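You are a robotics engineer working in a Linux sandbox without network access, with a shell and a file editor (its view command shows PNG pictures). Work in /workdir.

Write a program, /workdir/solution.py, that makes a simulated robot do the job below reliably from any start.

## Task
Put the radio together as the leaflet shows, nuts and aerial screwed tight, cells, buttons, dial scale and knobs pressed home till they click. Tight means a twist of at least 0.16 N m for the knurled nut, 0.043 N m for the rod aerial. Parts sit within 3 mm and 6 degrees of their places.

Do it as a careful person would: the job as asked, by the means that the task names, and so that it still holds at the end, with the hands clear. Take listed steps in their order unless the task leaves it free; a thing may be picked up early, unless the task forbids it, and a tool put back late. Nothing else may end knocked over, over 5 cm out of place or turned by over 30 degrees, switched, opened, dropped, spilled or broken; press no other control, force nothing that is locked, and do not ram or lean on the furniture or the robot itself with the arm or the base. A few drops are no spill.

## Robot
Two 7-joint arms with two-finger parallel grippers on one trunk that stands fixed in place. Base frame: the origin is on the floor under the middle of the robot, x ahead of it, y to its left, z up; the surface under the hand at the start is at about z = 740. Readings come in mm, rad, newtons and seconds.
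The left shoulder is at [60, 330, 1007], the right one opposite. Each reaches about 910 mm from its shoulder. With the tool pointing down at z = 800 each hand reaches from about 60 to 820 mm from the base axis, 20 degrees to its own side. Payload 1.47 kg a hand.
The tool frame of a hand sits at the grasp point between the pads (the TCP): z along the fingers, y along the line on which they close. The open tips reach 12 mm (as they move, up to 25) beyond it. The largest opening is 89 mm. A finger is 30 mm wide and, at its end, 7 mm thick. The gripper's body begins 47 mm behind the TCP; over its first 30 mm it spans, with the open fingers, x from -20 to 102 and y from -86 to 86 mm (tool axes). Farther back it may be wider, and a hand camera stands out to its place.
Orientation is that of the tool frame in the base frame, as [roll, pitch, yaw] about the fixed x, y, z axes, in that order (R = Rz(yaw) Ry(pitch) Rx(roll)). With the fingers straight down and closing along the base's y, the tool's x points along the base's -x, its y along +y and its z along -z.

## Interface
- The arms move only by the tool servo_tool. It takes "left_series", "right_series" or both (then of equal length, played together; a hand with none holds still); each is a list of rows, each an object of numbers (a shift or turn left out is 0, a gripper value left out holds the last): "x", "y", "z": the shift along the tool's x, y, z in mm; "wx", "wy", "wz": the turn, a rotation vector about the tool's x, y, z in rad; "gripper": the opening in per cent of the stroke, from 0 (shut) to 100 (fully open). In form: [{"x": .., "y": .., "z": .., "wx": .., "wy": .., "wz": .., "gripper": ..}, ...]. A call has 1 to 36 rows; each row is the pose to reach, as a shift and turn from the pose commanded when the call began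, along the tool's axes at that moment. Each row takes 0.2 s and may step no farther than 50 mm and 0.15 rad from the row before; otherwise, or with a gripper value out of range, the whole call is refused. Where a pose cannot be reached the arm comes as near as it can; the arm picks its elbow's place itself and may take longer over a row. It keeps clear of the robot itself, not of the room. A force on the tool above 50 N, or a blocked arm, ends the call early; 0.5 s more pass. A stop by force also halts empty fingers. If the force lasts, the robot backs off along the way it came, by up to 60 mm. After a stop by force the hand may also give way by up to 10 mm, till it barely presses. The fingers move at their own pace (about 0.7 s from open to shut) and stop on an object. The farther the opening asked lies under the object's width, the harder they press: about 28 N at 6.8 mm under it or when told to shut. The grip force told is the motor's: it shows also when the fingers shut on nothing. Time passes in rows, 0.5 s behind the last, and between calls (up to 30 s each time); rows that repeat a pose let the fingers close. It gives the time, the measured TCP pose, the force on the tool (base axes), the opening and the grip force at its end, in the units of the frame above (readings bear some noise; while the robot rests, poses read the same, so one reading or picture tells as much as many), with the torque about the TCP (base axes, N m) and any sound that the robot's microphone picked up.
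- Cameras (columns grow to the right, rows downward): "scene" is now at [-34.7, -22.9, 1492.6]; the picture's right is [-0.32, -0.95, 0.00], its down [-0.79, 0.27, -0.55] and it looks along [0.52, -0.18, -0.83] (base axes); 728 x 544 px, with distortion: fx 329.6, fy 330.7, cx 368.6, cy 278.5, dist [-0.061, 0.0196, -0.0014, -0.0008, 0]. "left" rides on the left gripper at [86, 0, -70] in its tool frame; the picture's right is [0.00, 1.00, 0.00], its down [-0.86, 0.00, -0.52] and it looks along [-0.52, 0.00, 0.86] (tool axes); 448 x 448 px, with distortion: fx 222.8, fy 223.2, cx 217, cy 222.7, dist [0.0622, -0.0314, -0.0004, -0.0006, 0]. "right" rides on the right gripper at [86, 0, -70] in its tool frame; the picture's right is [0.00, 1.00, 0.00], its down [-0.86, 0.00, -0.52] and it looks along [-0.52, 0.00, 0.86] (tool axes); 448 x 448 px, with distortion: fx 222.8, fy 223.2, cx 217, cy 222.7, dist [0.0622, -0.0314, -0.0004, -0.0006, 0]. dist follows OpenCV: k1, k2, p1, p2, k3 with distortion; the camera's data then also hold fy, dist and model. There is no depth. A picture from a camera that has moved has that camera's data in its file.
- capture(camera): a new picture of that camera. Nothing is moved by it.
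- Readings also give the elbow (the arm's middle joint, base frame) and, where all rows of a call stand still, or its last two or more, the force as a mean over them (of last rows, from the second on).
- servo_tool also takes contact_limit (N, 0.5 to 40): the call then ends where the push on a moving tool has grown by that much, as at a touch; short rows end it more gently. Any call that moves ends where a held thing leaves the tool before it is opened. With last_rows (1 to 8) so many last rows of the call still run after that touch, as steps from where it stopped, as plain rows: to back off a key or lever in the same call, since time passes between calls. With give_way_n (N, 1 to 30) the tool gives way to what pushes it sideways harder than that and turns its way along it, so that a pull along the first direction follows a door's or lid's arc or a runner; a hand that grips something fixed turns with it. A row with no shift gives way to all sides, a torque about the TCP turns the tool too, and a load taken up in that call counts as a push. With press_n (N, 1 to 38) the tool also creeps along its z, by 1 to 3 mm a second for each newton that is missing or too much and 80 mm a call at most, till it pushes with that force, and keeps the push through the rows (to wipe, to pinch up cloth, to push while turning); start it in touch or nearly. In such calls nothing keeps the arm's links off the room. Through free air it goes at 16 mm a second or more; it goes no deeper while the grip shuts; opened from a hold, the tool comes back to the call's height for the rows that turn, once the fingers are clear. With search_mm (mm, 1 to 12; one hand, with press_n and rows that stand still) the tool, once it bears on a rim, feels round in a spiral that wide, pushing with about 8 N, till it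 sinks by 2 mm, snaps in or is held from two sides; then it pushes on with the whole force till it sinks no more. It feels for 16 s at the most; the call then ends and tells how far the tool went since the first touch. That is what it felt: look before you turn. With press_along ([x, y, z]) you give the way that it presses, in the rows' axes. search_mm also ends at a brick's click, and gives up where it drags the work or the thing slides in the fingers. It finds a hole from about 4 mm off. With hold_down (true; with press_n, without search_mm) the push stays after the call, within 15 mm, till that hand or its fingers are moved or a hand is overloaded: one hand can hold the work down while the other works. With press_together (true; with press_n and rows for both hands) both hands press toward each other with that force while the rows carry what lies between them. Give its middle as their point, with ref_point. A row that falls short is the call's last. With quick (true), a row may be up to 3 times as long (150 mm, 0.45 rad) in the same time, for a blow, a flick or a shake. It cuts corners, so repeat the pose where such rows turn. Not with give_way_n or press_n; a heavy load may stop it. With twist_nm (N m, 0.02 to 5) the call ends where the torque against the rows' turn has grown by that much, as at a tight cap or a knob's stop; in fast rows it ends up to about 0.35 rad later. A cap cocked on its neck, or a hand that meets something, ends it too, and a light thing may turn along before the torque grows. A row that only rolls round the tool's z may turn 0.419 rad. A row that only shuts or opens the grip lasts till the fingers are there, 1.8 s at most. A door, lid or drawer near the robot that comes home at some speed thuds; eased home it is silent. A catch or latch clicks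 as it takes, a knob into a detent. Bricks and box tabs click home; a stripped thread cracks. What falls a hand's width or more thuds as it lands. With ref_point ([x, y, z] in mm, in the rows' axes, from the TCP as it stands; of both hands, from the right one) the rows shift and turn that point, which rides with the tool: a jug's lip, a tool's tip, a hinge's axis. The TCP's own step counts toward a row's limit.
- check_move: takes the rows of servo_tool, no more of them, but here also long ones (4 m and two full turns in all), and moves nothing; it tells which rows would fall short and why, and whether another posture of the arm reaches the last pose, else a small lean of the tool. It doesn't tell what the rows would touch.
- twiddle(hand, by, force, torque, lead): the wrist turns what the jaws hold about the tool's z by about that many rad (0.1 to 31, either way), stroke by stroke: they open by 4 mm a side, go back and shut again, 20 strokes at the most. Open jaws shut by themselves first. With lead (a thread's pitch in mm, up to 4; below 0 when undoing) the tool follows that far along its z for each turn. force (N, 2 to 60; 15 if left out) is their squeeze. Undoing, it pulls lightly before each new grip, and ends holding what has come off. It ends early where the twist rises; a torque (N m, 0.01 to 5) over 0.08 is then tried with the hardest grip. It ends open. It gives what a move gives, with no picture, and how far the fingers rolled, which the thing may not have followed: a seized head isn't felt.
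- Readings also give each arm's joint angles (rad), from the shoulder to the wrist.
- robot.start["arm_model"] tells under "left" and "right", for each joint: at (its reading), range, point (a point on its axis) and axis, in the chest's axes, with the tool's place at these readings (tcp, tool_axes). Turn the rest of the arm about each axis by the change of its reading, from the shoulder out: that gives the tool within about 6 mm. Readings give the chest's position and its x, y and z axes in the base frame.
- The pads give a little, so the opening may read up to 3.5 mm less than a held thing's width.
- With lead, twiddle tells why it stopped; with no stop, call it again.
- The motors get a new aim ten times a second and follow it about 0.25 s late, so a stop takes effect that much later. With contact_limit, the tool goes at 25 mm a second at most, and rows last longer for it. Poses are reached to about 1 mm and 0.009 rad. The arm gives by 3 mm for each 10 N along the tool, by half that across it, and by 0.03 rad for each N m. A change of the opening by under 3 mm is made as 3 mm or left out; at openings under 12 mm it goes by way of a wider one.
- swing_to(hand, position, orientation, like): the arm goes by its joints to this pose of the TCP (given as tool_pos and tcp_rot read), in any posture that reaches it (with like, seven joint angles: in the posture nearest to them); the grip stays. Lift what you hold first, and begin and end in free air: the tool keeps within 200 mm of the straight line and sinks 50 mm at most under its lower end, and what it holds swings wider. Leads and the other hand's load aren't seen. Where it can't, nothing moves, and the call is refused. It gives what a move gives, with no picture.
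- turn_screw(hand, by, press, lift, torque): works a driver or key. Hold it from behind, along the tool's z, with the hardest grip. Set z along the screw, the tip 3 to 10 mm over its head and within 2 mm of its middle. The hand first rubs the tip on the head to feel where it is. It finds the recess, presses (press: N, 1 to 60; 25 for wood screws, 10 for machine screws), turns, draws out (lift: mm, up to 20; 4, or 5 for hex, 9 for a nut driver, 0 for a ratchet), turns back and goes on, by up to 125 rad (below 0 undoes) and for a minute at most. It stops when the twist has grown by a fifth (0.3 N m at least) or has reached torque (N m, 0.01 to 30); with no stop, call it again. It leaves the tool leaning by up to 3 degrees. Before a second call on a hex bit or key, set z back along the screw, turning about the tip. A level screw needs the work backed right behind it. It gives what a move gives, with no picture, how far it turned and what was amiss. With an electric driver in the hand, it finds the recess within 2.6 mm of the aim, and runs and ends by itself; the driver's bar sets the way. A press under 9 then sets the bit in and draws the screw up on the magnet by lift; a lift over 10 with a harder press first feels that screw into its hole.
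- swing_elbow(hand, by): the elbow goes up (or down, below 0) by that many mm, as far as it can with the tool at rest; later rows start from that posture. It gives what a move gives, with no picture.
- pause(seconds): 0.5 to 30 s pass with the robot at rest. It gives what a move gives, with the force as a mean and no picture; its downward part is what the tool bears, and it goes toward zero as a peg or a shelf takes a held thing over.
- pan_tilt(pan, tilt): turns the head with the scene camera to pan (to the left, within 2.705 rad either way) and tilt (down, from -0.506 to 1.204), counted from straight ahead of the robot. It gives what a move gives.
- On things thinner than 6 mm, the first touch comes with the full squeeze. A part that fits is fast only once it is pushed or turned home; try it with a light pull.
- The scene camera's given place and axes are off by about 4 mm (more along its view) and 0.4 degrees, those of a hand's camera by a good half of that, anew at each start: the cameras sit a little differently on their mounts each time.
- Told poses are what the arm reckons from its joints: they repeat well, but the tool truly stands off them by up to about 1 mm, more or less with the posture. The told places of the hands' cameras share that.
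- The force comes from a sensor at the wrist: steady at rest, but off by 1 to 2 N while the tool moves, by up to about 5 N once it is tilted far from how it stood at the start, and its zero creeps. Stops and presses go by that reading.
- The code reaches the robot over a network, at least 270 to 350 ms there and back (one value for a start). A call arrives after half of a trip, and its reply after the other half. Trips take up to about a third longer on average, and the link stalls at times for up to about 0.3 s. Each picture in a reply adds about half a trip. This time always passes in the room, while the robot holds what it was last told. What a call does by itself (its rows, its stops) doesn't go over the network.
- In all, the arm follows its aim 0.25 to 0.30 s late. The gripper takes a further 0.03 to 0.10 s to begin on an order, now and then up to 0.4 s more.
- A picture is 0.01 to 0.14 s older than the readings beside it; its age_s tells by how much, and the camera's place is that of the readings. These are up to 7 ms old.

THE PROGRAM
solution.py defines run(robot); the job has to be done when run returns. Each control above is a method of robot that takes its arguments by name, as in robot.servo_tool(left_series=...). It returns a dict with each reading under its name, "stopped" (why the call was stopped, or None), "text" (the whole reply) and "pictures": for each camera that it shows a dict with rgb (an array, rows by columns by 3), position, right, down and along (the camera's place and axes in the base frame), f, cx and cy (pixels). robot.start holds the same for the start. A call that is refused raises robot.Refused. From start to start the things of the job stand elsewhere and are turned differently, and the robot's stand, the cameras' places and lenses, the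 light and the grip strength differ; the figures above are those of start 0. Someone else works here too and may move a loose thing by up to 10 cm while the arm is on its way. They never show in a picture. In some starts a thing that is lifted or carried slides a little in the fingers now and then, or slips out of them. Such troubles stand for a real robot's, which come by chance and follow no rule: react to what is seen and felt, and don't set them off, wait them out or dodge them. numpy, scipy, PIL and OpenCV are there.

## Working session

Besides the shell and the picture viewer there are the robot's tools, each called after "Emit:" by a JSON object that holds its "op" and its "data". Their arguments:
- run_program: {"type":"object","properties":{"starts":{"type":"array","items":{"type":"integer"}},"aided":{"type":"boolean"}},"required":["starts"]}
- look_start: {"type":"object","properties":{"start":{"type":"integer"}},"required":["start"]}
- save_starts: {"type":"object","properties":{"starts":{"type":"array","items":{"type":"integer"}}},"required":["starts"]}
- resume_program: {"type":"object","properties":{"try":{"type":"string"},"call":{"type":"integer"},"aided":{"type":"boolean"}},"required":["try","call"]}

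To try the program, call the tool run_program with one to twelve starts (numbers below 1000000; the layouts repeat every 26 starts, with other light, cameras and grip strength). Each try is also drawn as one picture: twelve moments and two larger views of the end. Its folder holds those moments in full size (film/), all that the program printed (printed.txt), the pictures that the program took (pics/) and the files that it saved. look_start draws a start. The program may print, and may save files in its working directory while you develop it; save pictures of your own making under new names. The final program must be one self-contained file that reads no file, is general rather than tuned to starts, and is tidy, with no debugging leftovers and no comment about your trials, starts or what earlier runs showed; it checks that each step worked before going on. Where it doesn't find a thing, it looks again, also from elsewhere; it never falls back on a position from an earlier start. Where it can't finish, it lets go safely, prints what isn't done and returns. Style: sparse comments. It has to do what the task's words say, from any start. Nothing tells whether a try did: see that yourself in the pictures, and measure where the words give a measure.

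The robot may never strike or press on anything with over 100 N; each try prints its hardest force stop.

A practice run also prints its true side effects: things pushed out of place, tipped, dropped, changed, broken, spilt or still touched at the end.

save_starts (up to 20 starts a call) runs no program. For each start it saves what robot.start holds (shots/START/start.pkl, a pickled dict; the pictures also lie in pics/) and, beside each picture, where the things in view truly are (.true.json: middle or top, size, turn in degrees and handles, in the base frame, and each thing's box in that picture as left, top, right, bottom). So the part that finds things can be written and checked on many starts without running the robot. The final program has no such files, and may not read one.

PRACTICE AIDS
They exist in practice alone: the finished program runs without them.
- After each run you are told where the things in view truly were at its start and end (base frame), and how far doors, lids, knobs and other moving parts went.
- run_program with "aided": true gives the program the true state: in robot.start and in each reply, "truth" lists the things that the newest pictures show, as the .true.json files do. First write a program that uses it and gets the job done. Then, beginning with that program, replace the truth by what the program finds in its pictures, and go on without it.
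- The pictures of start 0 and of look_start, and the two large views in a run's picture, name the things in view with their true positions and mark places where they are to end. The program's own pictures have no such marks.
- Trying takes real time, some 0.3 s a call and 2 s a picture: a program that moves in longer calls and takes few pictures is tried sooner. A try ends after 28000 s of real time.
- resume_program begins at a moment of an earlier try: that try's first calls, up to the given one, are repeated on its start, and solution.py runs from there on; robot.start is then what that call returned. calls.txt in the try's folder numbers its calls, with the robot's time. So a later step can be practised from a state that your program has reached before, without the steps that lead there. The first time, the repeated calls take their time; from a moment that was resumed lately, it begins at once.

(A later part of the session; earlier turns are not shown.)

Emit:
{"op": "run_program", "data": {"starts": [4,7,9,12,15,17], "aided": true}}

```text
start 4: the program ran to its end; ended at 187 s after 84 calls; force stops 0; side effects: none; picture: runs/059_start4/film.png
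truly, at the start (base frame, mm): radio chassis middle [552.0, -323.0, 796.0], turned -77.0 degrees; transformer middle [627.0, 58.0, 759.0], turned 24.0 degrees; square speaker middle [568.0, 41.0, 761.0], turned 81.0 degrees; amplifier board middle [654.0, -13.0, 783.0], turned -90.0 degrees; tuner board middle [655.0, -89.0, 778.0], turned -90.0 degrees; ferrite rod middle [505.0, 214.0, 746.0], turned 106.0 degrees; radio cabinet middle [632.0, -569.0, 784.0], turned -9.0 degrees; control panel middle [338.0, -487.0, 750.0], turned 80.0 degrees; carrying handle middle [359.0, -329.0, 758.0], turned 12.0 degrees; radio cell middle [364.0, 141.0, 753.0], turned -173.0 degrees; radio cell middle [715.0, -311.0, 753.0], turned -63.0 degrees; radio cell middle [285.0, -129.0, 753.0], turned -127.0 degrees; knurled nut middle [818.0, -60.0, 746.0], turned -162.0 degrees; knurled nut middle [772.0, -93.0, 746.0], turned 133.0 degrees; red band button middle [575.0, -120.0, 754.0], turned -179.0 degrees; yellow band button middle [285.0, 46.0, 746.0], turned -171.0 degrees
truly, at the end (base frame, mm): radio chassis middle [551.0, -324.0, 796.0], turned -77.0 degrees; transformer middle [627.0, 58.0, 759.0], turned 24.0 degrees; square speaker middle [568.0, 41.0, 761.0], turned 81.0 degrees; amplifier board middle [654.0, -13.0, 783.0], turned -90.0 degrees; tuner board middle [655.0, -89.0, 778.0], turned -90.0 degrees; ferrite rod middle [505.0, 214.0, 746.0], turned 106.0 degrees; radio cabinet middle [551.0, -324.0, 790.0], turned -77.0 degrees; control panel middle [338.0, -487.0, 750.0], turned 80.0 degrees; carrying handle middle [359.0, -329.0, 758.0], turned 12.0 degrees; radio cell middle [364.0, 141.0, 753.0], turned -173.0 degrees; radio cell middle [715.0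, -311.0, 753.0], turned -63.0 degrees; radio cell middle [285.0, -129.0, 753.0], turned -127.0 degrees; knurled nut middle [818.0, -60.0, 746.0], turned -162.0 degrees; knurled nut middle [772.0, -93.0, 746.0], turned 133.0 degrees; red band button middle [575.0, -120.0, 754.0], turned -179.0 degrees; yellow band button middle [285.0, 46.0, 746.0], turned -171.0 degrees
1 done; Not done: transformer, speaker, amplifier, tuner, cell, cell, cell, ro ; real 247 cpu 38 MB 451 calls 84 in calls 165

start 7: the program ran to its end; ended at 190 s after 82 calls; force stops 0; side effects: none; picture: runs/059_start7/film.png
truly, at the start (base frame, mm): radio chassis middle [443.0, -304.0, 796.0], turned 95.0 degrees; transformer middle [620.0, -26.0, 759.0], turned 87.0 degrees; square speaker middle [757.0, 74.0, 750.0], turned -121.0 degrees; amplifier board middle [654.0, -13.0, 783.0], turned -90.0 degrees; tuner board middle [655.0, -89.0, 778.0], turned -90.0 degrees; ferrite rod middle [534.0, 65.0, 754.0], turned -90.0 degrees; radio cabinet middle [698.0, -600.0, 784.0], turned 120.0 degrees; control panel middle [464.0, -510.0, 750.0], turned -49.0 degrees; carrying handle middle [658.0, -284.0, 758.0], turned -143.0 degrees; radio cell middle [623.0, 65.0, 761.0], turned 42.0 degrees; radio cell middle [561.0, 180.0, 753.0], turned 162.0 degrees; radio cell middle [595.0, -158.0, 761.0], turned -24.0 degrees; knurled nut middle [401.0, -143.0, 746.0], turned -88.0 degrees; knurled nut middle [323.0, -12.0, 746.0], turned -177.0 degrees; red band button middle [488.0, -48.0, 754.0], turned -56.0 degrees; yellow band button middle [439.0, 38.0, 748.0], turned -91.0 degrees
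truly, at the end (base frame, mm): radio chassis middle [443.0, -305.0, 796.0], turned 95.0 degrees; transformer middle [620.0, -26.0, 759.0], turned 87.0 degrees; square speaker middle [757.0, 74.0, 750.0], turned -121.0 degrees; amplifier board middle [654.0, -13.0, 783.0], turned -90.0 degrees; tuner board middle [655.0, -89.0, 778.0], turned -90.0 degrees; ferrite rod middle [534.0, 65.0, 754.0], turned -90.0 degrees; radio cabinet middle [443.0, -305.0, 790.0], turned 95.0 degrees; control panel middle [463.0, -511.0, 750.0], turned -49.0 degrees; carrying handle middle [658.0, -284.0, 758.0], turned -143.0 degrees; radio cell middle [623.0, 65.0, 761.0], turned 42.0 degrees; radio cell middle [561.0, 180.0, 753.0], turned 162.0 degrees; radio cell middle [595.0, -158.0, 761.0], turned -24.0 degrees; knurled nut middle [401.0, -143.0, 746.0], turned -88.0 degrees; knurled nut middle [323.0, -12.0, 746.0], turned -177.0 degrees; red band button middle [488.0, -48.0, 754.0], turned -56.0 degrees; yellow band button middle [439.0, 38.0, 748.0], turned -91.0 degrees
1 done; Not done: transformer, speaker, amplifier, tuner, cell, cell, cell, ro ; real 239 cpu 38 MB 452 calls 82 in calls 161

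start 9: the program ran to its end; ended at 169 s after 80 calls; force stops 0; side effects: none; picture: runs/059_start9/film.png
truly, at the start (base frame, mm): radio chassis middle [439.0, -345.0, 796.0], turned -112.0 degrees; transformer middle [584.0, 50.0, 759.0], turned 137.0 degrees; square speaker middle [689.0, 198.0, 750.0], turned -172.0 degrees; amplifier board middle [654.0, -13.0, 783.0], turned -90.0 degrees; tuner board middle [655.0, -89.0, 778.0], turned -90.0 degrees; ferrite rod middle [518.0, 98.0, 754.0], turned -98.0 degrees; radio cabinet middle [606.0, -547.0, 784.0], turned -82.0 degrees; control panel middle [427.0, -601.0, 750.0], turned 89.0 degrees; carrying handle middle [625.0, -221.0, 758.0], turned 8.0 degrees; radio cell middle [638.0, 171.0, 753.0], turned -50.0 degrees; radio cell middle [705.0, -77.0, 753.0], turned -104.0 degrees; radio cell middle [409.0, -48.0, 753.0], turned 147.0 degrees; knurled nut middle [770.0, 66.0, 746.0], turned -42.0 degrees; knurled nut middle [469.0, -9.0, 754.0], turned -98.0 degrees; red band button middle [551.0, -98.0, 754.0], turned 164.0 degrees; yellow band button middle [700.0, -173.0, 746.0], turned 129.0 degrees
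truly, at the end (base frame, mm): radio chassis middle [439.0, -345.0, 796.0], turned -112.0 degrees; transformer middle [584.0, 50.0, 759.0], turned 137.0 degrees; square speaker middle [689.0, 198.0, 750.0], turned -172.0 degrees; amplifier board middle [654.0, -13.0, 783.0], turned -90.0 degrees; tuner board middle [655.0, -89.0, 778.0], turned -90.0 degrees; ferrite rod middle [518.0, 98.0, 754.0], turned -98.0 degrees; radio cabinet middle [439.0, -344.0, 790.0], turned -112.0 degrees; control panel middle [426.0, -602.0, 750.0], turned 90.0 degrees; carrying handle middle [625.0, -221.0, 758.0], turned 8.0 degrees; radio cell middle [638.0, 171.0, 753.0], turned -50.0 degrees; radio cell middle [705.0, -77.0, 753.0], turned -104.0 degrees; radio cell middle [409.0, -48.0, 753.0], turned 147.0 degrees; knurled nut middle [770.0, 66.0, 746.0], turned -42.0 degrees; knurled nut middle [469.0, -9.0, 754.0], turned -98.0 degrees; red band button middle [551.0, -98.0, 754.0], turned 164.0 degrees; yellow band button middle [700.0, -173.0, 746.0], turned 129.0 degrees
1 done; Not done: transformer, speaker, amplifier, tuner, cell, cell, cell, ro ; real 221 cpu 35 MB 451 calls 80 in calls 142

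start 12: the program ran to its end; ended at 225 s after 109 calls; force stops 0; side effects: none; picture: runs/059_start12/film.png
truly, at the start (base frame, mm): radio chassis middle [538.0, -358.0, 796.0], turned -94.0 degrees; transformer middle [531.0, 179.0, 751.0], turned -72.0 degrees; square speaker middle [833.0, 34.0, 750.0], turned -111.0 degrees; amplifier board middle [695.0, -58.0, 783.0], turned -89.0 degrees; tuner board middle [697.0, -134.0, 778.0], turned -89.0 degrees; ferrite rod middle [384.0, -300.0, 746.0], turned -124.0 degrees; radio cabinet middle [781.0, -609.0, 784.0], turned 173.0 degrees; control panel middle [492.0, -625.0, 750.0], turned 119.0 degrees; carrying handle middle [661.0, -424.0, 758.0], turned -92.0 degrees; radio cell middle [604.0, 68.0, 761.0], turned 52.0 degrees; radio cell middle [358.0, -153.0, 753.0], turned -3.0 degrees; radio cell middle [714.0, -348.0, 753.0], turned 69.0 degrees; knurled nut middle [444.0, -409.0, 746.0], turned 39.0 degrees; knurled nut middle [661.0, 126.0, 746.0], turned 28.0 degrees; red band button middle [348.0, -75.0, 746.0], turned -124.0 degrees; yellow band button middle [367.0, -196.0, 746.0], turned 52.0 degrees
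truly, at the end (base frame, mm): radio chassis middle [538.0, -358.0, 796.0], turned -94.0 degrees; transformer middle [531.0, 179.0, 751.0], turned -72.0 degrees; square speaker middle [833.0, 34.0, 750.0], turned -111.0 degrees; amplifier board middle [695.0, -58.0, 783.0], turned -89.0 degrees; tuner board middle [697.0, -134.0, 778.0], turned -89.0 degrees; ferrite rod middle [384.0, -300.0, 746.0], turned -124.0 degrees; radio cabinet middle [539.0, -358.0, 790.0], turned -94.0 degrees; control panel middle [490.0, -624.0, 750.0], turned 119.0 degrees; carrying handle middle [661.0, -424.0, 758.0], turned -92.0 degrees; radio cell middle [604.0, 68.0, 761.0], turned 52.0 degrees; radio cell middle [358.0, -153.0, 753.0], turned -3.0 degrees; radio cell middle [714.0, -348.0, 753.0], turned 69.0 degrees; knurled nut middle [444.0, -409.0, 746.0], turned 39.0 degrees; knurled nut middle [661.0, 126.0, 746.0], turned 28.0 degrees; red band button middle [348.0, -75.0, 746.0], turned -124.0 degrees; yellow band button middle [367.0, -196.0, 746.0], turned 52.0 degrees
1 done; Not done: transformer, speaker, amplifier, tuner, cell, cell, cell, ro ; real 266 cpu 36 MB 451 calls 109 in calls 192

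start 15: the program ran to its end; ended at 172 s after 78 calls; force stops 0; side effects: none; picture: runs/059_start15/film.png
truly, at the start (base frame, mm): radio chassis middle [424.0, -381.0, 796.0], turned -154.0 degrees; transformer middle [675.0, 19.0, 759.0], turned -67.0 degrees; square speaker middle [705.0, -21.0, 756.0], turned -164.0 degrees; amplifier board middle [654.0, -63.0, 783.0], turned -90.0 degrees; tuner board middle [655.0, -139.0, 778.0], turned -90.0 degrees; ferrite rod middle [387.0, 93.0, 746.0], turned 22.0 degrees; radio cabinet middle [659.0, -558.0, 784.0], turned -80.0 degrees; control panel middle [474.0, -625.0, 750.0], turned -140.0 degrees; carrying handle middle [636.0, -374.0, 758.0], turned -130.0 degrees; radio cell middle [552.0, 99.0, 753.0], turned 60.0 degrees; radio cell middle [702.0, -249.0, 753.0], turned 156.0 degrees; radio cell middle [459.0, -29.0, 761.0], turned 85.0 degrees; knurled nut middle [616.0, -75.0, 754.0], turned 141.0 degrees; knurled nut middle [358.0, -121.0, 746.0], turned 66.0 degrees; red band button middle [566.0, 32.0, 754.0], turned -58.0 degrees; yellow band button middle [503.0, -7.0, 754.0], turned 75.0 degrees
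truly, at the end (base frame, mm): radio chassis middle [425.0, -378.0, 796.0], turned -152.0 degrees; transformer middle [675.0, 19.0, 759.0], turned -67.0 degrees; square speaker middle [705.0, -21.0, 756.0], turned -164.0 degrees; amplifier board middle [654.0, -63.0, 783.0], turned -90.0 degrees; tuner board middle [655.0, -139.0, 778.0], turned -90.0 degrees; ferrite rod middle [387.0, 93.0, 746.0], turned 22.0 degrees; radio cabinet middle [425.0, -378.0, 790.0], turned -152.0 degrees; control panel middle [475.0, -626.0, 750.0], turned -140.0 degrees; carrying handle middle [636.0, -374.0, 758.0], turned -130.0 degrees; radio cell middle [552.0, 99.0, 753.0], turned 60.0 degrees; radio cell middle [702.0, -249.0, 753.0], turned 156.0 degrees; radio cell middle [459.0, -29.0, 761.0], turned 85.0 degrees; knurled nut middle [616.0, -75.0, 754.0], turned 141.0 degrees; knurled nut middle [358.0, -121.0, 746.0], turned 66.0 degrees; red band button middle [566.0, 32.0, 754.0], turned -58.0 degrees; yellow band button middle [503.0, -7.0, 754.0], turned 75.0 degrees
1 done; Not done: transformer, speaker, amplifier, tuner, cell, cell, cell, ro ; real 228 cpu 30 MB 451 calls 78 in calls 150

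start 17: the program ran to its end; ended at 175 s after 79 calls; force stops 0; side effects: none; picture: runs/059_start17/film.png
truly, at the start (base frame, mm): radio chassis middle [357.0, -366.0, 796.0], turned -8.0 degrees; transformer middle [406.0, -64.0, 751.0], turned -4.0 degrees; square speaker middle [703.0, 40.0, 756.0], turned -169.0 degrees; amplifier board middle [662.0, -23.0, 783.0], turned -88.0 degrees; tuner board middle [666.0, -99.0, 778.0], turned -88.0 degrees; ferrite rod middle [496.0, 29.0, 754.0], turned 178.0 degrees; radio cabinet middle [638.0, -618.0, 784.0], turned 82.0 degrees; control panel middle [392.0, -533.0, 750.0], turned -142.0 degrees; carrying handle middle [641.0, -388.0, 758.0], turned 171.0 degrees; radio cell middle [521.0, -204.0, 757.0], turned 110.0 degrees; radio cell middle [556.0, 197.0, 753.0], turned -8.0 degrees; radio cell middle [491.0, -304.0, 753.0], turned -122.0 degrees; knurled nut middle [374.0, -267.0, 746.0], turned 128.0 degrees; knurled nut middle [457.0, -125.0, 750.0], turned 47.0 degrees; red band button middle [520.0, -363.0, 746.0], turned -41.0 degrees; yellow band button middle [716.0, -142.0, 748.0], turned -88.0 degrees
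truly, at the end (base frame, mm): radio chassis middle [357.0, -366.0, 796.0], turned -8.0 degrees; transformer middle [406.0, -64.0, 751.0], turned -4.0 degrees; square speaker middle [703.0, 40.0, 756.0], turned -169.0 degrees; amplifier board middle [662.0, -23.0, 783.0], turned -88.0 degrees; tuner board middle [666.0, -99.0, 778.0], turned -88.0 degrees; ferrite rod middle [496.0, 29.0, 754.0], turned 178.0 degrees; radio cabinet middle [357.0, -365.0, 790.0], turned -8.0 degrees; control panel middle [392.0, -533.0, 750.0], turned -142.0 degrees; carrying handle middle [641.0, -388.0, 758.0], turned 171.0 degrees; radio cell middle [521.0, -204.0, 757.0], turned 110.0 degrees; radio cell middle [556.0, 197.0, 753.0], turned -8.0 degrees; radio cell middle [491.0, -304.0, 753.0], turned -122.0 degrees; knurled nut middle [374.0, -267.0, 746.0], turned 128.0 degrees; knurled nut middle [457.0, -125.0, 750.0], turned 47.0 degrees; red band button middle [520.0, -363.0, 746.0], turned -41.0 degrees; yellow band button middle [716.0, -142.0, 748.0], turned -88.0 degrees
1 done; Not done: transformer, speaker, amplifier, tuner, cell, cell, cell, ro ; real 226 cpu 35 MB 452 calls 79 in calls 148
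```

```bash
cd /workdir && ls runs | tail -15 && cat e13.py && grep -h DROP runs/059_*/dev.txt | head -40; wc -l src/*.py
```

```text
058_start133
058_start134
058_start135
058_start136
058_start137
058_start138
058_start139
058_start140
058_start141
059_start12
059_start15
059_start17
059_start4
059_start7
059_start9

_lift13, DROPS, ATTEMPTS = Hand.lift, [0], 6


def _drop_lift(hand):
    _lift13(hand)
    thing = hand.held
    if thing.kind != 'cabinet' or DROPS[0] >= 1:
        return
    DROPS[0] += 1
    rng = np.random.default_rng(int(abs(sum(LOG.start['right_tool_pos'])) * 10))
    ch = hand.world.first('chassis')
    ang = rng.choice([-75, 75, -75, 75, 100, -100])
    for k in range(400):
        if k % 50 == 49: ang = -ang
        c = thing.middle + (ch.middle - thing.middle) * rng.uniform(0, 0.7) + rng.normal(size=3) * 50; c[2] = TABLE + rng.uniform(20, 60)
        P = pose(c) @ turn(Z, heading(thing.pose[:3, 0]) + rng.uniform(-180, 180)) @ grounded(thing, turn(X, ang)[:3, :3])
        B = P @ inv(hand.grip)
        if np.isfinite(hand.solve([B, B @ pose(-70 * Z)])[1]).all() and hand.clearance([B, B @ pose(-70 * Z)]) > 8:
            before = thing.pose
            hand.go(B)
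            print('  DROP', ang, thing.middle, thing.pose[:3, 2])
            hand.let_go(30); hand.glide(hand.aim @ pose(-70 * Z)); hand.call('pause', seconds=1)
            thing.pose = before
            raise Trouble('test drop')


def _only(self, step):
    if step.kind == 'cabinet':
        _do13(self, step)


_do13 = Job.do
Hand.lift, Job.do, Job.make_room = _drop_lift, _only, lambda self, step: None
  DROP 75 [ 659.08 -600.12  855.43] [0.41 0.88 0.26]
  DROP -100 [ 634.36 -480.15  839.9 ] [-0.81 -0.56 -0.17]
  DROP 75 [ 604.56 -525.33  848.74] [-0.68 -0.68  0.26]
  DROP 100 [ 615.73 -517.66  823.13] [-0.76 -0.62 -0.17]
  DROP 75 [ 583.68 -480.37  825.48] [-0.51 -0.82  0.26]
  DROP 75 [ 557.85 -518.26  840.39] [-0.34 -0.9   0.26]
    77 src/10_base.py
    17 src/15_colour.py
   109 src/20_shape.py
   143 src/30_parts.py
   122 src/40_arm.py
   459 src/50_vision.py
   174 src/60_world.py
   287 src/70_hand.py
   153 src/80_steps.py
   745 src/90_job.py
  2286 total
```

```bash
cd /workdir && diff -ru tmp/src_058 src; cat build.py; cat show.sh
```

```text
diff -ru tmp/src_058/50_vision.py src/50_vision.py
--- tmp/src_058/50_vision.py	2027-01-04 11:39:15.383116000 +0000
+++ src/50_vision.py	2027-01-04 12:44:34.650971646 +0000
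@@ -25,12 +25,16 @@
     return thing.kind in BOARDS and thing.pose[2, 2] > 0.95
 
 
+def fallen(kind, T):
+    return kind == 'cabinet' and T is not None and T[2, 2] < 0.7
+
+
 def upside_down(thing):
     return thing.pose @ pose(2 * thing.shape.middle[2] * Z) @ turn(X, 180)
 
 
-def end_for_end(board):
-    return pose(Z * board.shape.high[2]) @ turn(Y, 180)
+def end_for_end(thing):
+    return pose(Z * thing.shape.high[2]) @ turn(Y, 180)
 
 
 def likelihood(colours, material):
@@ -346,10 +350,23 @@
     return votes
 
 
-def board_way(thing, views, before):
-    """The one of a bare board's four look-alike poses that has the components where they are seen, or else the one it had."""
+def lettering(kind, T, views):
+    """Above 0 where the cabinet has its red back, its dark grille and its red lettering as in this pose."""
+    half, votes = np.array([(x, -46.3, z) for x in np.arange(9, 67, 2.3) for z in np.arange(17, 72, 2.3)]), 25 * redness(kind, T, views)
+    for view in views:
+        if unit(apply(T, (0, -46, 44)) - view.pose[:3, 3]) @ T[:3, 1] > 0.18:
+            sides = view.project(apply(T, [half, half * (-1, 1, 1)]))
+            (brightness, free), (red, _) = (view.lookup(view.colours[..., k], sides) for k in (0, 1))
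+            if (free := free.all(0)).mean() > 0.2:
+                votes += 5 * free.mean() * (np.median(np.subtract(*brightness[:, free])) + 5 * np.mean(np.subtract(*red[:, free])))
+    return votes
+
+
+def marked_way(thing, views, before):
+    """The one of a board's or the cabinet's four look-alike poses that has its marks where they are seen, or else the one it had."""
     ways = [thing.pose @ end @ S for end in (np.eye(4), end_for_end(thing)) for S in spins(Z, 2)]
-    return max(ways, key=lambda T: components(thing.kind, T, views) - (0 if before is None else gap(T, before)[1] / 400))
+    marks = components if thing.kind in BOARDS else lettering
+    return max(ways, key=lambda T: marks(thing.kind, T, views) - (0 if before is None else gap(T, before)[1] / 400))
 
 
 def bore_down(thing, views):
diff -ru tmp/src_058/60_world.py src/60_world.py
--- tmp/src_058/60_world.py	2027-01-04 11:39:15.383167970 +0000
+++ src/60_world.py	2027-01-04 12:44:34.651351366 +0000
@@ -33,13 +33,13 @@
             thing.pose = upside_down(thing) if up is thing else thing.pose
         else:
             thing.pose = max((up.pose @ S for S in spins(Z, 2)), key=lambda T: redness(kind, T, views))
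+    elif kind in BOARDS and not racked(thing) or fallen(kind, thing.pose) or fallen(kind, before):
+        thing.pose = marked_way(thing, views, before)
     elif kind in TWO_WAY:
         flipped = settle(Thing(kind, thing.pose @ turn(Z, 180), thing.shape), views, others, 0.03 * (abs(thing.pose[2, :3]).max() < 0.9999))
         if kind in TELLS and abs(facing(thing, views)) > 0.03:
             return thing if facing(thing, views) > 0 else flipped
         return max((thing, flipped), key=lambda find: find.quality if before is None else find.pose[:3, 0] @ before[:3, 0])
-    elif kind in BOARDS and not racked(thing):
-        thing.pose = board_way(thing, views, before)
     elif kind in CAPS and bore_down(thing, views) < 0:
         thing.pose = upside_down(thing)
     elif kind == 'nut':
diff -ru tmp/src_058/70_hand.py src/70_hand.py
--- tmp/src_058/70_hand.py	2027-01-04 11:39:15.383086040 +0000
+++ src/70_hand.py	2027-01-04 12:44:34.651778507 +0000
@@ -8,6 +8,11 @@
     return unit(Z - tool[:3, 1] * tool[2, 1])
 
 
+def way_out(tool):
+    """Upward out of a grip, or backward where the fingers are so flat as to reach into something."""
+    return upward(tool) if tool[2, 2] < -0.55 else -tool[:3, 2]
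+
+
 class Hand(Arm):
     """An arm that knows the table: it keeps clear of things, looks at them and carries them."""
 
@@ -212,7 +217,7 @@
                 continue
             for play in (18, 10, 6):
                 opening = min(width + play, STROKE)
-                way = [shifted(tool, upward(tool) * d) for d in (6, 18, 36, 60)]
+                way = [shifted(tool, way_out(tool) * d) for d in (6, 18, 36, 60)]
                 room = self.clearance(way, opening, ignore, 2.5 * self.clearance([tool], opening, ignore, 1.2))
                 cost = costs[k] + (18 - play) / 12 + (3 - room) / 2 + 8 * (room < 0.5)
                 if room > -2 and cost < least and np.isfinite(self.solve(way[-1], angles[k])[1][0]):
diff -ru tmp/src_058/80_steps.py src/80_steps.py
--- tmp/src_058/80_steps.py	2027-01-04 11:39:15.383133740 +0000
+++ src/80_steps.py	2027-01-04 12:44:57.479039522 +0000
@@ -23,7 +23,7 @@
     'amplifier': [((0, 0, z), X, 44, 7) for z in (14, 30, 52)] + [((0, 0, 35), Z, 70, 7), ((0, -5, 35), X, 31, 4), ((0, -5, 35), Z, 31, 4)],
     'tuner': [((0, 0, z), X, 56, 7) for z in (12, 24, 44)] + [((0, 0, 30), Z, 60, 7), ((0, -5, 30), X, 42.4, 4), ((0, -5, 30), Z, 19, 4)],
     'cell': [((0, 0, 0), Y, 25.2, 7), ((0, 0, 0), X, 49.6, 7)], 'rod': [((0, 0, 0), Y, 12.8, 2.4), ((39, 0, 0), Y, 10, 2.4)],
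-    'cabinet': [((x, s * 44.15, 80), Y, 3.7, 10) for s in SIDES for x in (0, -30, 30)] + [((s * 87.15, 0, 78), X, 3.7, 12) for s in SIDES],
+    'cabinet': [((x, s * 44.15, 80), Y, 3.7, 10) for s in SIDES for x in (0, -30, 30)] + [((s * 87.15, 0, z), X, 3.7, 16) for s in SIDES for z in (78, 10)],
     'panel': [((0, -28, 15.5), Y, 23.3, 5), ((0, -28, 15.5), X, 73.3, 5)],
     'handle': [((0, 0, 34), Y, 15.6, 7), ((68, 0, 2), Y, 16.2, 7), ((70, 0, 2), Z, 4, 6.5)],
     'nut': [((0, 0, 8.5), Y, 22, 5)], 'dial scale': [((0, 0, 1.75), X, 68, 3), ((0, 0, 1.75), Y, 18, 3)], 'aerial': [((0, 0, 27), Y, 9, 6)],
@@ -83,7 +83,7 @@
         if abs(up @ y) < 0.45 and (abs(lean) <= 20 or thing.kind in CAPS and up is Z):
             rest = align(up, Z)
             R = align(rest @ rot(y * lean * DEG) @ unit(up - y * (up @ y)), Z) @ rest
-            if -30 <= np.arctan2(R[2] @ tool[:3, 0], -R[2] @ tool[:3, 2]) / DEG <= 60:
+            if -31.5 < np.arctan2(R[2] @ tool[:3, 0], -R[2] @ tool[:3, 2]) / DEG < 61.5:
                 T = grounded(thing, R)
                 drop = max(0, -apply(T, tips)[:, 2].min() + 0.5)
                 cost = (1 - up[2]) * (0.2 if thing.kind in PASSED else 6) + abs(lean) / 15 + drop / 1.5
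@@ -93,7 +93,8 @@
 
 def loose_offers(thing):
     """Ways to pick a part up as it lies, with the fingers' low corner just over the ground or, for a thin part, on it."""
-    offers, ground = [], lowest(thing)
+    offers, ground, tube = [], lowest(thing), thing.kind == 'cabinet'
+    slants = [(degrees, 0) for degrees in (20, 35, 50, -12, -25) + (60, -30) * tube]
     for S, (middle, axis, width, depth), sign in itertools.product(SYMMETRY.get(thing.kind, [np.eye(4)]), PINCHES[thing.kind], SIDES):
         part = thing.pose @ S
         if thing.kind in BOARDS and middle[1] and part[2, 1] > -0.9:
@@ -102,13 +103,13 @@
         if abs(y[2]) > 0.45 or sign < 0 and thing.kind in ROUND or thing.kind in ROLLERS and axis is X and part[2, 2] < 0.99:
             continue
         down, thin = unit(y * y[2] - Z), middle[2] < ground + 3
-        for (degrees, shift), reach in itertools.product([(0, 0), (0, 9), (0, -9)] + ([] if thin else [(20, 0), (35, 0), (50, 0), (-12, 0), (-25, 0)]), {depth, 2.4}):
+        for (degrees, shift), reach in itertools.product([(0, 0), (0, 9), (0, -9)] + ([] if thin else slants), {depth, 2.4}):
             R, pitch = np.c_[np.cross(y, down), y, down] @ rot(Y * degrees * DEG), abs(degrees) * DEG
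             height = middle[2] - ground - (-1.3 if thin else 1.4) - abs(y[2]) * (width / 2 + 7)
             inside = min(reach, height / (np.cos(pitch) + np.sin(pitch)))
             aside = np.sign(degrees) * max(0, 15.2 - (height - inside * np.cos(pitch)) / np.sin(pitch)) if pitch else shift
             tool = pose(middle, R) @ pose((aside, 0, inside - fingertip(width)))
-            ways = ways_down(thing, inv(tool) @ part) if inside > 0.5 else []
+            ways = ways_down(thing, inv(tool) @ part) if inside > 0.5 and (not tube or abs(R[:, 2] @ part[:3, 2]) > 0.8) else []
             if ways:
                 lever = np.linalg.norm((middle - thing.middle)[:2])
                 offers.append((ways[0][0] + pitch + abs(shift) / 12 + 3 * abs(y[2]) + max(0, 4 - inside) / 2 + (depth - reach) / 10 + lever / 25, tool, part, width))
diff -ru tmp/src_058/90_job.py src/90_job.py
--- tmp/src_058/90_job.py	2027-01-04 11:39:15.383147770 +0000
+++ src/90_job.py	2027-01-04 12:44:34.652860108 +0000
@@ -235,7 +235,7 @@
                 return None
             hand, tool, before = hold.hand, hold.tool, thing.middle
             hand.open_to(max(hold.opening, 30))
-            views, over = self.look_over(hand, thing, tool, upward(tool))
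+            views, over = self.look_over(hand, thing, tool, way_out(tool))
             if not self.locate(thing, views) and not still:
                 if not self.locate(thing, views[-1:], 120):
                     self.hunt(thing)
@@ -246,7 +246,7 @@
                 break
         else:
             raise Trouble(f'the {thing.kind} does not stay in sight')
-        above = shifted(hold.tool, upward(hold.tool) * (over - 12))
+        above = shifted(hold.tool, way_out(hold.tool) * (over - 12))
         try:
             hand.approach(above, hold.opening)
             if hand.leant or hand.touch(hold.tool, 5) > 2.5 + 1.5 * self.world.doubt ** 2:
@@ -263,6 +263,10 @@
         offers = loose_offers(thing)
         return min(filter(None, (hand.best_hold(offers, near, None, ignore) for hand in self.hands)), key=lambda hold: hold.cost, default=None)
 
+    def can_stand_up(self, thing):
+        hold = self.loose_hold(thing)
+        return hold and hold.tool[:3, 2] @ thing.pose[:3, 2] < 0
+
     def fetch(self, step, ignore=()):
         """Carries a part that cannot be taken as it lies to a free spot where it can; returns whether a hand got at it."""
         thing = step.thing
@@ -377,13 +381,16 @@
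         if thing.kind in ROLLERS or thing.kind in ROUND and abs(rest[2, 2]) < 0.5:
             # It is not to roll toward the table's near edge.
             costs += [3 * abs((T @ rest)[0, 1]) for _, T in options]
+        if fallen(thing.kind, rest):
+            # With its openings to the left and right, a hand can reach into each.
+            costs += [3 * abs((T @ rest)[0, 2]) for _, T in options]
         chosen, held = None, hand.held
         spots = (options[k][1] for k in np.argsort(costs)[:np.isfinite(costs).sum()])
         for spot in itertools.islice((T for T in spots if self.world.room(apply(T @ rest, thing.shape.face[:200]), thing).min() > 12), 40):
             if hand.clearance([shifted(spot @ way @ inv(hand.grip), Z * height) for height in (8, 30)], hand.width + 16, limit=6) > 4:
                 chosen = spot if chosen is None else chosen
                 hand.held, thing.pose = None, spot @ rest
-                useful = self.first_hold(step, thing.pose, seatings)
+                useful = self.can_stand_up(thing) if fallen(thing.kind, rest) else self.first_hold(step, thing.pose, seatings)
                 hand.held, thing.pose = held, hand.tool @ hand.grip
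                 if useful:
                     chosen = spot
@@ -396,7 +403,7 @@
         hand.touch(shifted(target, -1.0 * Z), 2.5, 2)
         hand.let_go(hand.width + 16)
         thing.pose = chosen @ rest
-        hand.glide(shifted(hand.aim, Z * (thing.shape.radius + 25)))
+        hand.glide(hand.aim @ pose(-65 * Z) if thing.kind == 'cabinet' else shifted(hand.aim, Z * (thing.shape.radius + 25)))
 
     def show_board(self, thing):
         """Holds a board that lay on its components before the right camera, which tells its top from its foot."""
@@ -440,7 +447,7 @@
         fit([thing], views, left.body(), (10, 8, 6, 5, 4, 3, 2, 1.5, 1.2), (4, 4, 4, 0.05, 0.05, 0.05))
         print('  passed', step_between(before, thing.pose) * [1, 1, 1, 1e3, 1e3, 1e3])  # dev
         if thing.kind in BOARDS:
-            thing.pose = board_way(thing, views, thing.pose)
+            thing.pose = marked_way(thing, views, thing.pose)
             if gap(thing.pose, before)[1] > 90:
                 left.grip = inv(left.tool) @ thing.pose
                 right.rest()
@@ -523,12 +530,15 @@
         raise Trouble(f'the {thing.kind} does not go in')
 
     def check_front(self, thing):
-        """Looks at one of the cabinet's long sides to tell its front from its back."""
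-        for target, sight in self.right.viewpoints(thing.middle, 220, (-15, 50), [thing]):
-            if abs(sight @ thing.pose[:3, 1]) > 0.42:
-                views = [self.right.look(target)]
-                if self.locate(thing, views, 120) and facing(thing, views) > 0.03:
-                    return
+        """Looks at one of the cabinet's long sides to tell its front from its back; after trouble at the front, which also tells its top."""
+        doubt = self.world.doubt
+        sides = (side for side in self.right.viewpoints(thing.middle, 220, (-15, 50), [thing]) if abs(side[1] @ thing.pose[:3, 1]) > 0.42)
+        for target, _ in sorted(sides, key=lambda side: side[1] @ thing.pose[:3, 1] > 0) if doubt else sides:
+            views = [self.right.look(target)]
+            if self.locate(thing, views, 120) and facing(thing, views) > 0.03:
+                thing.pose = marked_way(thing, views, thing.pose) if doubt else thing.pose
+                print('  front', lettering(thing.kind, thing.pose, views), thing.pose[2, 2])  # dev
+                return
         raise Trouble(f'the front of the {thing.kind} cannot be made out')
 
     def release(self, step):
"""build.py final | build.py [until] [run state] [experiment file]"""
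import sys,glob,pickle,zlib,base64
src=''.join(open(f).read() for f in sorted(glob.glob('src/*.py')))
a=sys.argv[1:]
if a[:1]==['final']:
    src=''.join(l for l in src.splitlines(True) if not l.rstrip().endswith('# dev'))
else:
    resume=None
    if len(a)>2 and a[1]!='-':
        run=sorted(glob.glob(f'runs/{a[1]}*'))[0]
        start,states=pickle.load(open(run+'/states.pkl','rb')); s=dict(states[a[2]],start=start,step=int(a[2].split('r')[0].rstrip('h')),again='r' in a[2])
        resume=base64.b64encode(zlib.compress(pickle.dumps(s))).decode(); print('resume',run,'call',s['n'])
    src+=f'\n\nUNTIL = {a[0] if a else 99}\nRESUME = {resume!r}\n'+open('devlog.py').read()+(open(a[3]).read() if len(a)>3 else '')
open('solution.py','w').write(src); compile(src,'solution.py','exec')
#!/bin/bash
# show.sh run [from] [to]: compact view of dev.txt (ALL=1 shows plain moves too)
f=$(ls -d runs/$1* | head -1)/dev.txt
awk -v a="$2" -v b="$3" 'on&&b!=""&&index($0,b){print;exit} a==""||index($0,a){on=1} on' $f | grep -v '^STEP' | if [ -n "$CAP" ]; then cat; else grep -v '\] capture'; fi |
 sed -e "s/hardest press of base, trunk or arm so far: [0-9]* N//; s/stops so far: [0-9]*//; s/ | *$/ /; s/contact_limit/cl/; s/[{}',]//g; s/  */ /g; s/stopped in row \([0-9]*\) ([a-z]* hand): the force on the tool changed by as much as was asked.*got/TOUCH \1/; s/; the commanded pose is now//; s/\[ /[/g; s/ \]/]/g" |
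 if [ -n "$ALL" ]; then cat; else grep -v '^ \[[0-9]*\] .* w [-0-9.]* $'; fi | cut -c1-${W:-220}
```

```bash
cd /workdir && for s in 4 7 9 12 15 17; do echo "=== $s"; W=200 ./show.sh 059_start$s | grep -v '^ \[' | head -40; done
```

```text
=== 4
right [-0.09 -0.92 -4.54 3.46 1.05 4.29]
left [1.26 3.16 5.06 8.19 1.53 -0.19]
survey tray 0.60 [571 -26 760] | leaflet 0.00 [863 -339 871] | cabinet 0.61 [633 -567 784] | panel 0.59 [341 -483 750] | chassis 0.53 [552 -320 796] | handle 0.38 [358 -328 758] | cell 0.74 [716 -309 
ways [np.float64(0.58) np.float64(0.24)]
calibrate 4 [1.53 -0.82 -4.27 2.31 2.1 4.69] [551.49 -323.07 740.04] -77.26706804583104
=== 8 cabinet at call 37
 locate cabinet True 0.56 [632.46 -569.04 784.] moved [-0.39 -2.01 0.] tilt 0.0 
 front 3.3873558178844902 1.0
 locate cabinet True 0.79 [632.38 -568.87 784.13] moved [-0.08 0.17 0.13] tilt 0.1 
 DROP 100 [615.73 -517.66 823.13] [-0.76 -0.62 -0.17]
cabinet: test drop
 locate cabinet True 0.77 [683.93 -575.23 784.] moved [51.9 -6.5 34.] tilt 0.0 
 locate cabinet True 0.7 [683.94 -575.2 784.] moved [0.01 0.03 0.] tilt 0.0 
 front 1.1882463097572327 1.0
 locate cabinet True 0.82 [683.74 -575.39 784.15] moved [-0.21 -0.19 0.15] tilt 0.1 
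 load kept 0.69 [0.46 -0.73 0.32 0.74 -0.14 4.38]
 radio 0.51 [-0.23 0.16 -0.08 0.5]
 load kept 0.71 [0.12 -0.09 0.09 0.34 0.74 1.04]
 radio 0.51 [-0.08 -0.29 -0.08 0.23]
 at entry 0 0 [0.29 -0.31 -0.35 1.82 0.42 -3.58]
 down -0.5 [0.36 -0.06 -0.55 4. 0.43 -3.58] [-0.4 -0.3 2.2]
 radio 0.49 [-0.55 -0.4 0.38 2.02]
 inspect 0.77 1.6 [0.47 -0.94 -0.05 -5.63 -3.8 -1.13]
Not done: transformer speaker amplifier tuner cell cell cell rod panel handle nut nut red button yellow button blue button dial scale volume knob tuning knob aerial
=== 7
right [0.54 -0.47 1.11 -2.42 -0.88 0.24]
left [-1.6 2.03 0.48 0.07 0.57 -3.82]
survey tray 0.70 [569 -25 760] | leaflet 0.00 [860 -205 872] | cabinet 0.74 [698 -597 784] | panel 0.74 [464 -507 750] | chassis 0.55 [443 -302 797] | handle 0.69 [659 -281 758] | cell 0.78 [559 182 7
ways [np.float64(0.63) np.float64(0.28)]
calibrate 4 [2.8 -0.5 1.14 -2.82 1.6 1.3] [443.38 -304.64 740.01] 94.83243063032616
=== 8 cabinet at call 35
 locate cabinet True 0.76 [698.59 -600.08 784.] moved [0.19 -2.61 0.] tilt 0.0 
 front 6.1750889925640084 1.0
 locate cabinet True 0.86 [698.39 -600.27 784.] moved [-0.2 -0.19 0.] tilt 0.0 
 DROP 75 [583.68 -480.37 825.48] [-0.51 -0.82 0.26]
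cabinet: test drop
 locate cabinet True 0.54 [588.88 -480.65 784.04] moved [-108.97 119.36 34.04] tilt 0.0 
 locate cabinet True 0.67 [588.77 -480.3 784.] moved [-109.07 119.71 34.] tilt 0.0 
 locate cabinet True 0.69 [588.53 -480.85 784.] moved [-0.25 -0.55 0.] tilt 0.0 
 front 6.035452410134436 1.0
 locate cabinet True 0.79 [588.4 -480.34 784.1] moved [-0.12 0.51 0.1] tilt 0.1 
 load kept 0.76 [-0.1 0.15 -0.06 1.03 0.76 0.94]
 radio 0.55 [-0.33 0.04 0.2 2.13]
 load kept 0.76 [0.01 0.01 0.02 -0.06 0.26 -0.19]
 radio 0.58 [0.47 0.13 -0.02 -1.52]
 at entry 0 0 [-0.01 0.16 -0.17 -2.18 -1.47 -1.51]
 down -0.2 [-0.63 -0.15 -0.17 -4.19 0.54 -3.5] [-0.5 0. 1.]
 radio 0.61 [-0.21 -0.26 0.27 -0.36]
 inspect 0.89 1.5 [-0.48 -0.11 -0.01 -0.78 -0.84 -2.01]
Not done: transformer speaker amplifier tuner cell cell cell rod panel handle nut nut red button yellow button blue button dial scale volume knob tuning knob aerial
=== 9
right [0.11 0.82 -0.85 -0.62 0.11 0.35]
left [-2.65 -0.11 1. 3.24 6.73 -0.3]
survey tray 0.67 [569 -26 760] | leaflet 0.00 [839 -291 871] | cabinet 0.69 [606 -545 784] | panel 0.69 [427 -599 750] | chassis 0.52 [438 -344 796] | handle 0.62 [625 -219 758] | cell 0.77 [409 -47 7
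ways [np.float64(0.6) np.float64(0.29)]
calibrate 4 [1.39 0.23 -0.72 -2.81 2.08 1.3] [439.36 -344.81 740.08] -112.03090850377858
=== 8 cabinet at call 35
 locate cabinet True 0.69 [605.77 -546.62 784.] moved [0.1 -1.72 -0.] tilt 0.0 
 front 4.744498706280767 1.0
 locate cabinet True 0.87 [605.86 -546.48 784.] moved [0.09 0.15 0.] tilt 0.0 
 DROP 75 [557.85 -518.26 840.39] [-0.34 -0.9 0.26]
cabinet: test drop
 locate cabinet True 0.69 [560.63 -508.22 784.1] moved [-44.96 38.19 34.1] tilt 0.1 
 locate cabinet True 0.68 [560.69 -508.07 784.] moved [0.06 0.15 -0.1] tilt 0.0 
 front 0.7314734160900116 1.0
 locate cabinet True 0.83 [560.77 -508.4 784.] moved [0.07 -0.34 0.] tilt 0.0 
 load kept 0.75 [0.2 -0.14 0.14 1.59 -0.77 1.08]
 radio 0.55 [-0.14 -0.14 0.15 -1.03]
 load kept 0.76 [0.02 -0. 0.02 -0.26 -0.4 -0.3]
 radio 0.55 [0.01 -0. 0.06 0.22]
 at entry 0 0 [0.33 0.31 -0.12 0.86 1.05 4.33]
 down -0.5 [-0.16 -0.04 -0.52 2.85 3.06 4.32] [-0.1 -0.5 -0.6]
 radio 0.57 [0.02 -0.03 0.22 1.47]
 inspect 0.83 1.6 [-0.33 -0.06 -0.31 0.41 0.95 0.47]
Not done: transformer speaker amplifier tuner cell cell cell rod panel handle nut nut red button yellow button blue button dial scale volume knob tuning knob aerial
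=== 12
right [1.17 -0.88 1.05 -1.28 -2.47 -2.28]
left [-0.2 -0.09 1.09 -0.04 -1.01 2.36]
survey tray 0.71 [611 -77 760] | leaflet 0.00 [917 -246 872] | cabinet 0.74 [781 -611 784] | panel 0.79 [492 -627 750] | chassis 0.59 [537 -357 797] | handle 0.68 [661 -426 758] | cell 0.79 [714 -349 
ways [np.float64(0.63) np.float64(0.3)]
calibrate 4 [-0.47 -0.81 1.29 -1.29 -1.22 -1.15] [538.25 -358.16 740.06] -93.72088736888098
=== 8 cabinet at call 37
 locate cabinet True 0.68 [781.54 -609.34 784.] moved [0.3 1.6 0.] tilt 0.0 
 front 1.65020152926445 0.9999999999999999
 locate cabinet True 0.85 [781.29 -609.49 784.18] moved [-0.26 -0.15 0.18] tilt 0.1 
 DROP 75 [659.08 -600.12 855.43] [0.41 0.88 0.26]
cabinet: test drop
 locate cabinet False
 locate cabinet True 0.72 [622.29 -685.02 789.15] moved [0.09 -0.26 0.02] tilt 3.1 
 front 1.0915515688844981 0.9985402906703494
 locate cabinet True 0.83 [622.15 -684.68 789.13] moved [-0.15 0.34 -0.02] tilt 3.1 
 load kept 0.76 [-0.16 0.07 -0.09 2.1 -0.36 0.82]
 radio 0.56 [0. -0.19 -0.06 -0.79]
 load kept 0.76 [-0.04 0.01 -0.01 -0.03 -0.72 0.26]
 radio 0.54 [0.22 -0.15 -0.02 -0.05]
 at entry 0 0 [-0.14 -0.39 -0.3 -1.22 -4.42 -4.09]
 down -0.0 [0.11 -0.15 -0. 0.79 0.58 -2.09] [0.2 0.6 0.2]
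 radio 0.57 [-0.46 0.57 0.74 1.55]
 inspect 0.85 1.5 [0.42 0.89 -0.51 2.85 -4.81 -2.89]
Not done: transformer speaker amplifier tuner cell cell cell rod panel handle nut nut red button yellow button blue button dial scale volume knob tuning knob aerial
=== 15
right [0.36 -1.08 -1.94 4.17 -0.74 -1.18]
left [-2.41 -0.2 -3.59 -3.49 0.73 3.05]
survey tray 0.61 [570 -76 760] | leaflet 0.00 [876 -278 871] | cabinet 0.63 [659 -557 784] | panel 0.69 [475 -624 750] | chassis 0.48 [423 -381 796] | handle 0.60 [633 -373 758] | cell 0.75 [459 -28 7
ways [np.float64(0.56) np.float64(0.27)]
calibrate 4 [1.25 -1.3 -1.9 3.13 1.93 0.24] [423.43 -381.59 740.03] -154.06316435831098
=== 8 cabinet at call 35
 locate cabinet True 0.71 [659.23 -558.4 784.] moved [0.05 -1.24 0.] tilt 0.0 
 front 1.121366173028946 1.0
 locate cabinet True 0.78 [658.9 -558.55 784.] moved [-0.33 -0.15 0.] tilt 0.0 
 DROP -100 [634.36 -480.15 839.9] [-0.81 -0.56 -0.17]
cabinet: test drop
 locate cabinet True 0.72 [617.52 -587.39 784.] moved [-41.41 -28.86 34.] tilt 0.0 
 locate cabinet True 0.7 [617.42 -587.41 784.] moved [-0.1 -0.01 0.] tilt 0.0 
 front 1.6093486547470093 1.0
 locate cabinet True 0.83 [617.38 -587.16 784.] moved [-0.04 0.25 0.] tilt 0.0 
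 load kept 0.71 [0. 0.16 0.03 -0.43 0.11 2.22]
 radio 0.47 [1.52 3.26 0.05 33.68]
 load kept 0.70 [-0. -0. 0.02 0.56 -0.08 0.63]
 radio 0.48 [-0.06 0.07 0.01 -1.81]
 at entry 0 0 [-0.41 -0.08 0.28 3.17 2.67 -0.42]
 down -0.0 [-0.28 0.06 -0.02 1.17 -0.34 -0.41] [-0.1 0.5 2.]
 radio 0.51 [0.09 0.32 0.36 0.56]
 inspect 0.83 1.5 [-0.19 0.14 -0.11 -1.4 3.69 4.46]
Not done: transformer speaker amplifier tuner cell cell cell rod panel handle nut nut red button yellow button blue button dial scale volume knob tuning knob aerial
=== 17
right [-0.06 1.68 -3.46 2.27 -1.77 2.55]
left [1.92 1.44 0.65 -4.12 3.06 -1.98]
survey tray 0.60 [577 -40 760] | leaflet 0.00 [867 -207 871] | cabinet 0.66 [638 -618 784] | panel 0.64 [392 -533 750] | chassis 0.48 [355 -365 796] | handle 0.63 [640 -388 758] | cell 0.76 [553 198 7
ways [np.float64(0.56) np.float64(0.28)]
calibrate 4 [-0.97 1.61 -3.22 1.1 -1.84 2.7] [356.17 -365.64 740.06] -7.733196179279572
=== 8 cabinet at call 35
 locate cabinet True 0.65 [638.52 -617.23 784.] moved [0.13 1.22 0.] tilt 0.0 
 front 5.92967518402767 1.0
 locate cabinet True 0.8 [638.14 -617.57 784.] moved [-0.38 -0.35 0.] tilt 0.0 
 DROP 75 [604.56 -525.33 848.74] [-0.68 -0.68 0.26]
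cabinet: test drop
 locate cabinet True 0.65 [607.94 -522.38 784.19] moved [-30.28 95.04 34.19] tilt 0.1 
 locate cabinet True 0.6 [607.52 -523. 784.] moved [-0.42 -0.62 -0.19] tilt 0.0 
 front 4.328050584156056 1.0
 locate cabinet True 0.82 [607.47 -522.71 784.12] moved [-0.05 0.29 0.12] tilt 0.1 
 load kept 0.75 [0.08 0.18 0.04 -0.2 -0.64 0.22]
 radio 0.49 [0.09 -0.02 -0.03 2.33]
 load kept 0.76 [0.01 -0.05 -0. 0.1 -0.13 -0.56]
 radio 0.53 [-0.1 0.14 0. -1.9]
 at entry 0 0 [0.29 0.02 0.23 -1.09 -0.76 -1.12]
 down 0.0 [0.52 0.32 0.03 -2.09 -0.76 -1.12] [-0.4 0.3 1.]
 radio 0.52 [0.47 0.41 0.8 -0.25]
 inspect 0.82 1.6 [-0.17 0.27 -0.31 2.25 1.74 0.4]
Not done: transformer speaker amplifier tuner cell cell cell rod panel handle nut nut red button yellow button blue button dial scale volume knob tuning knob aerial
```

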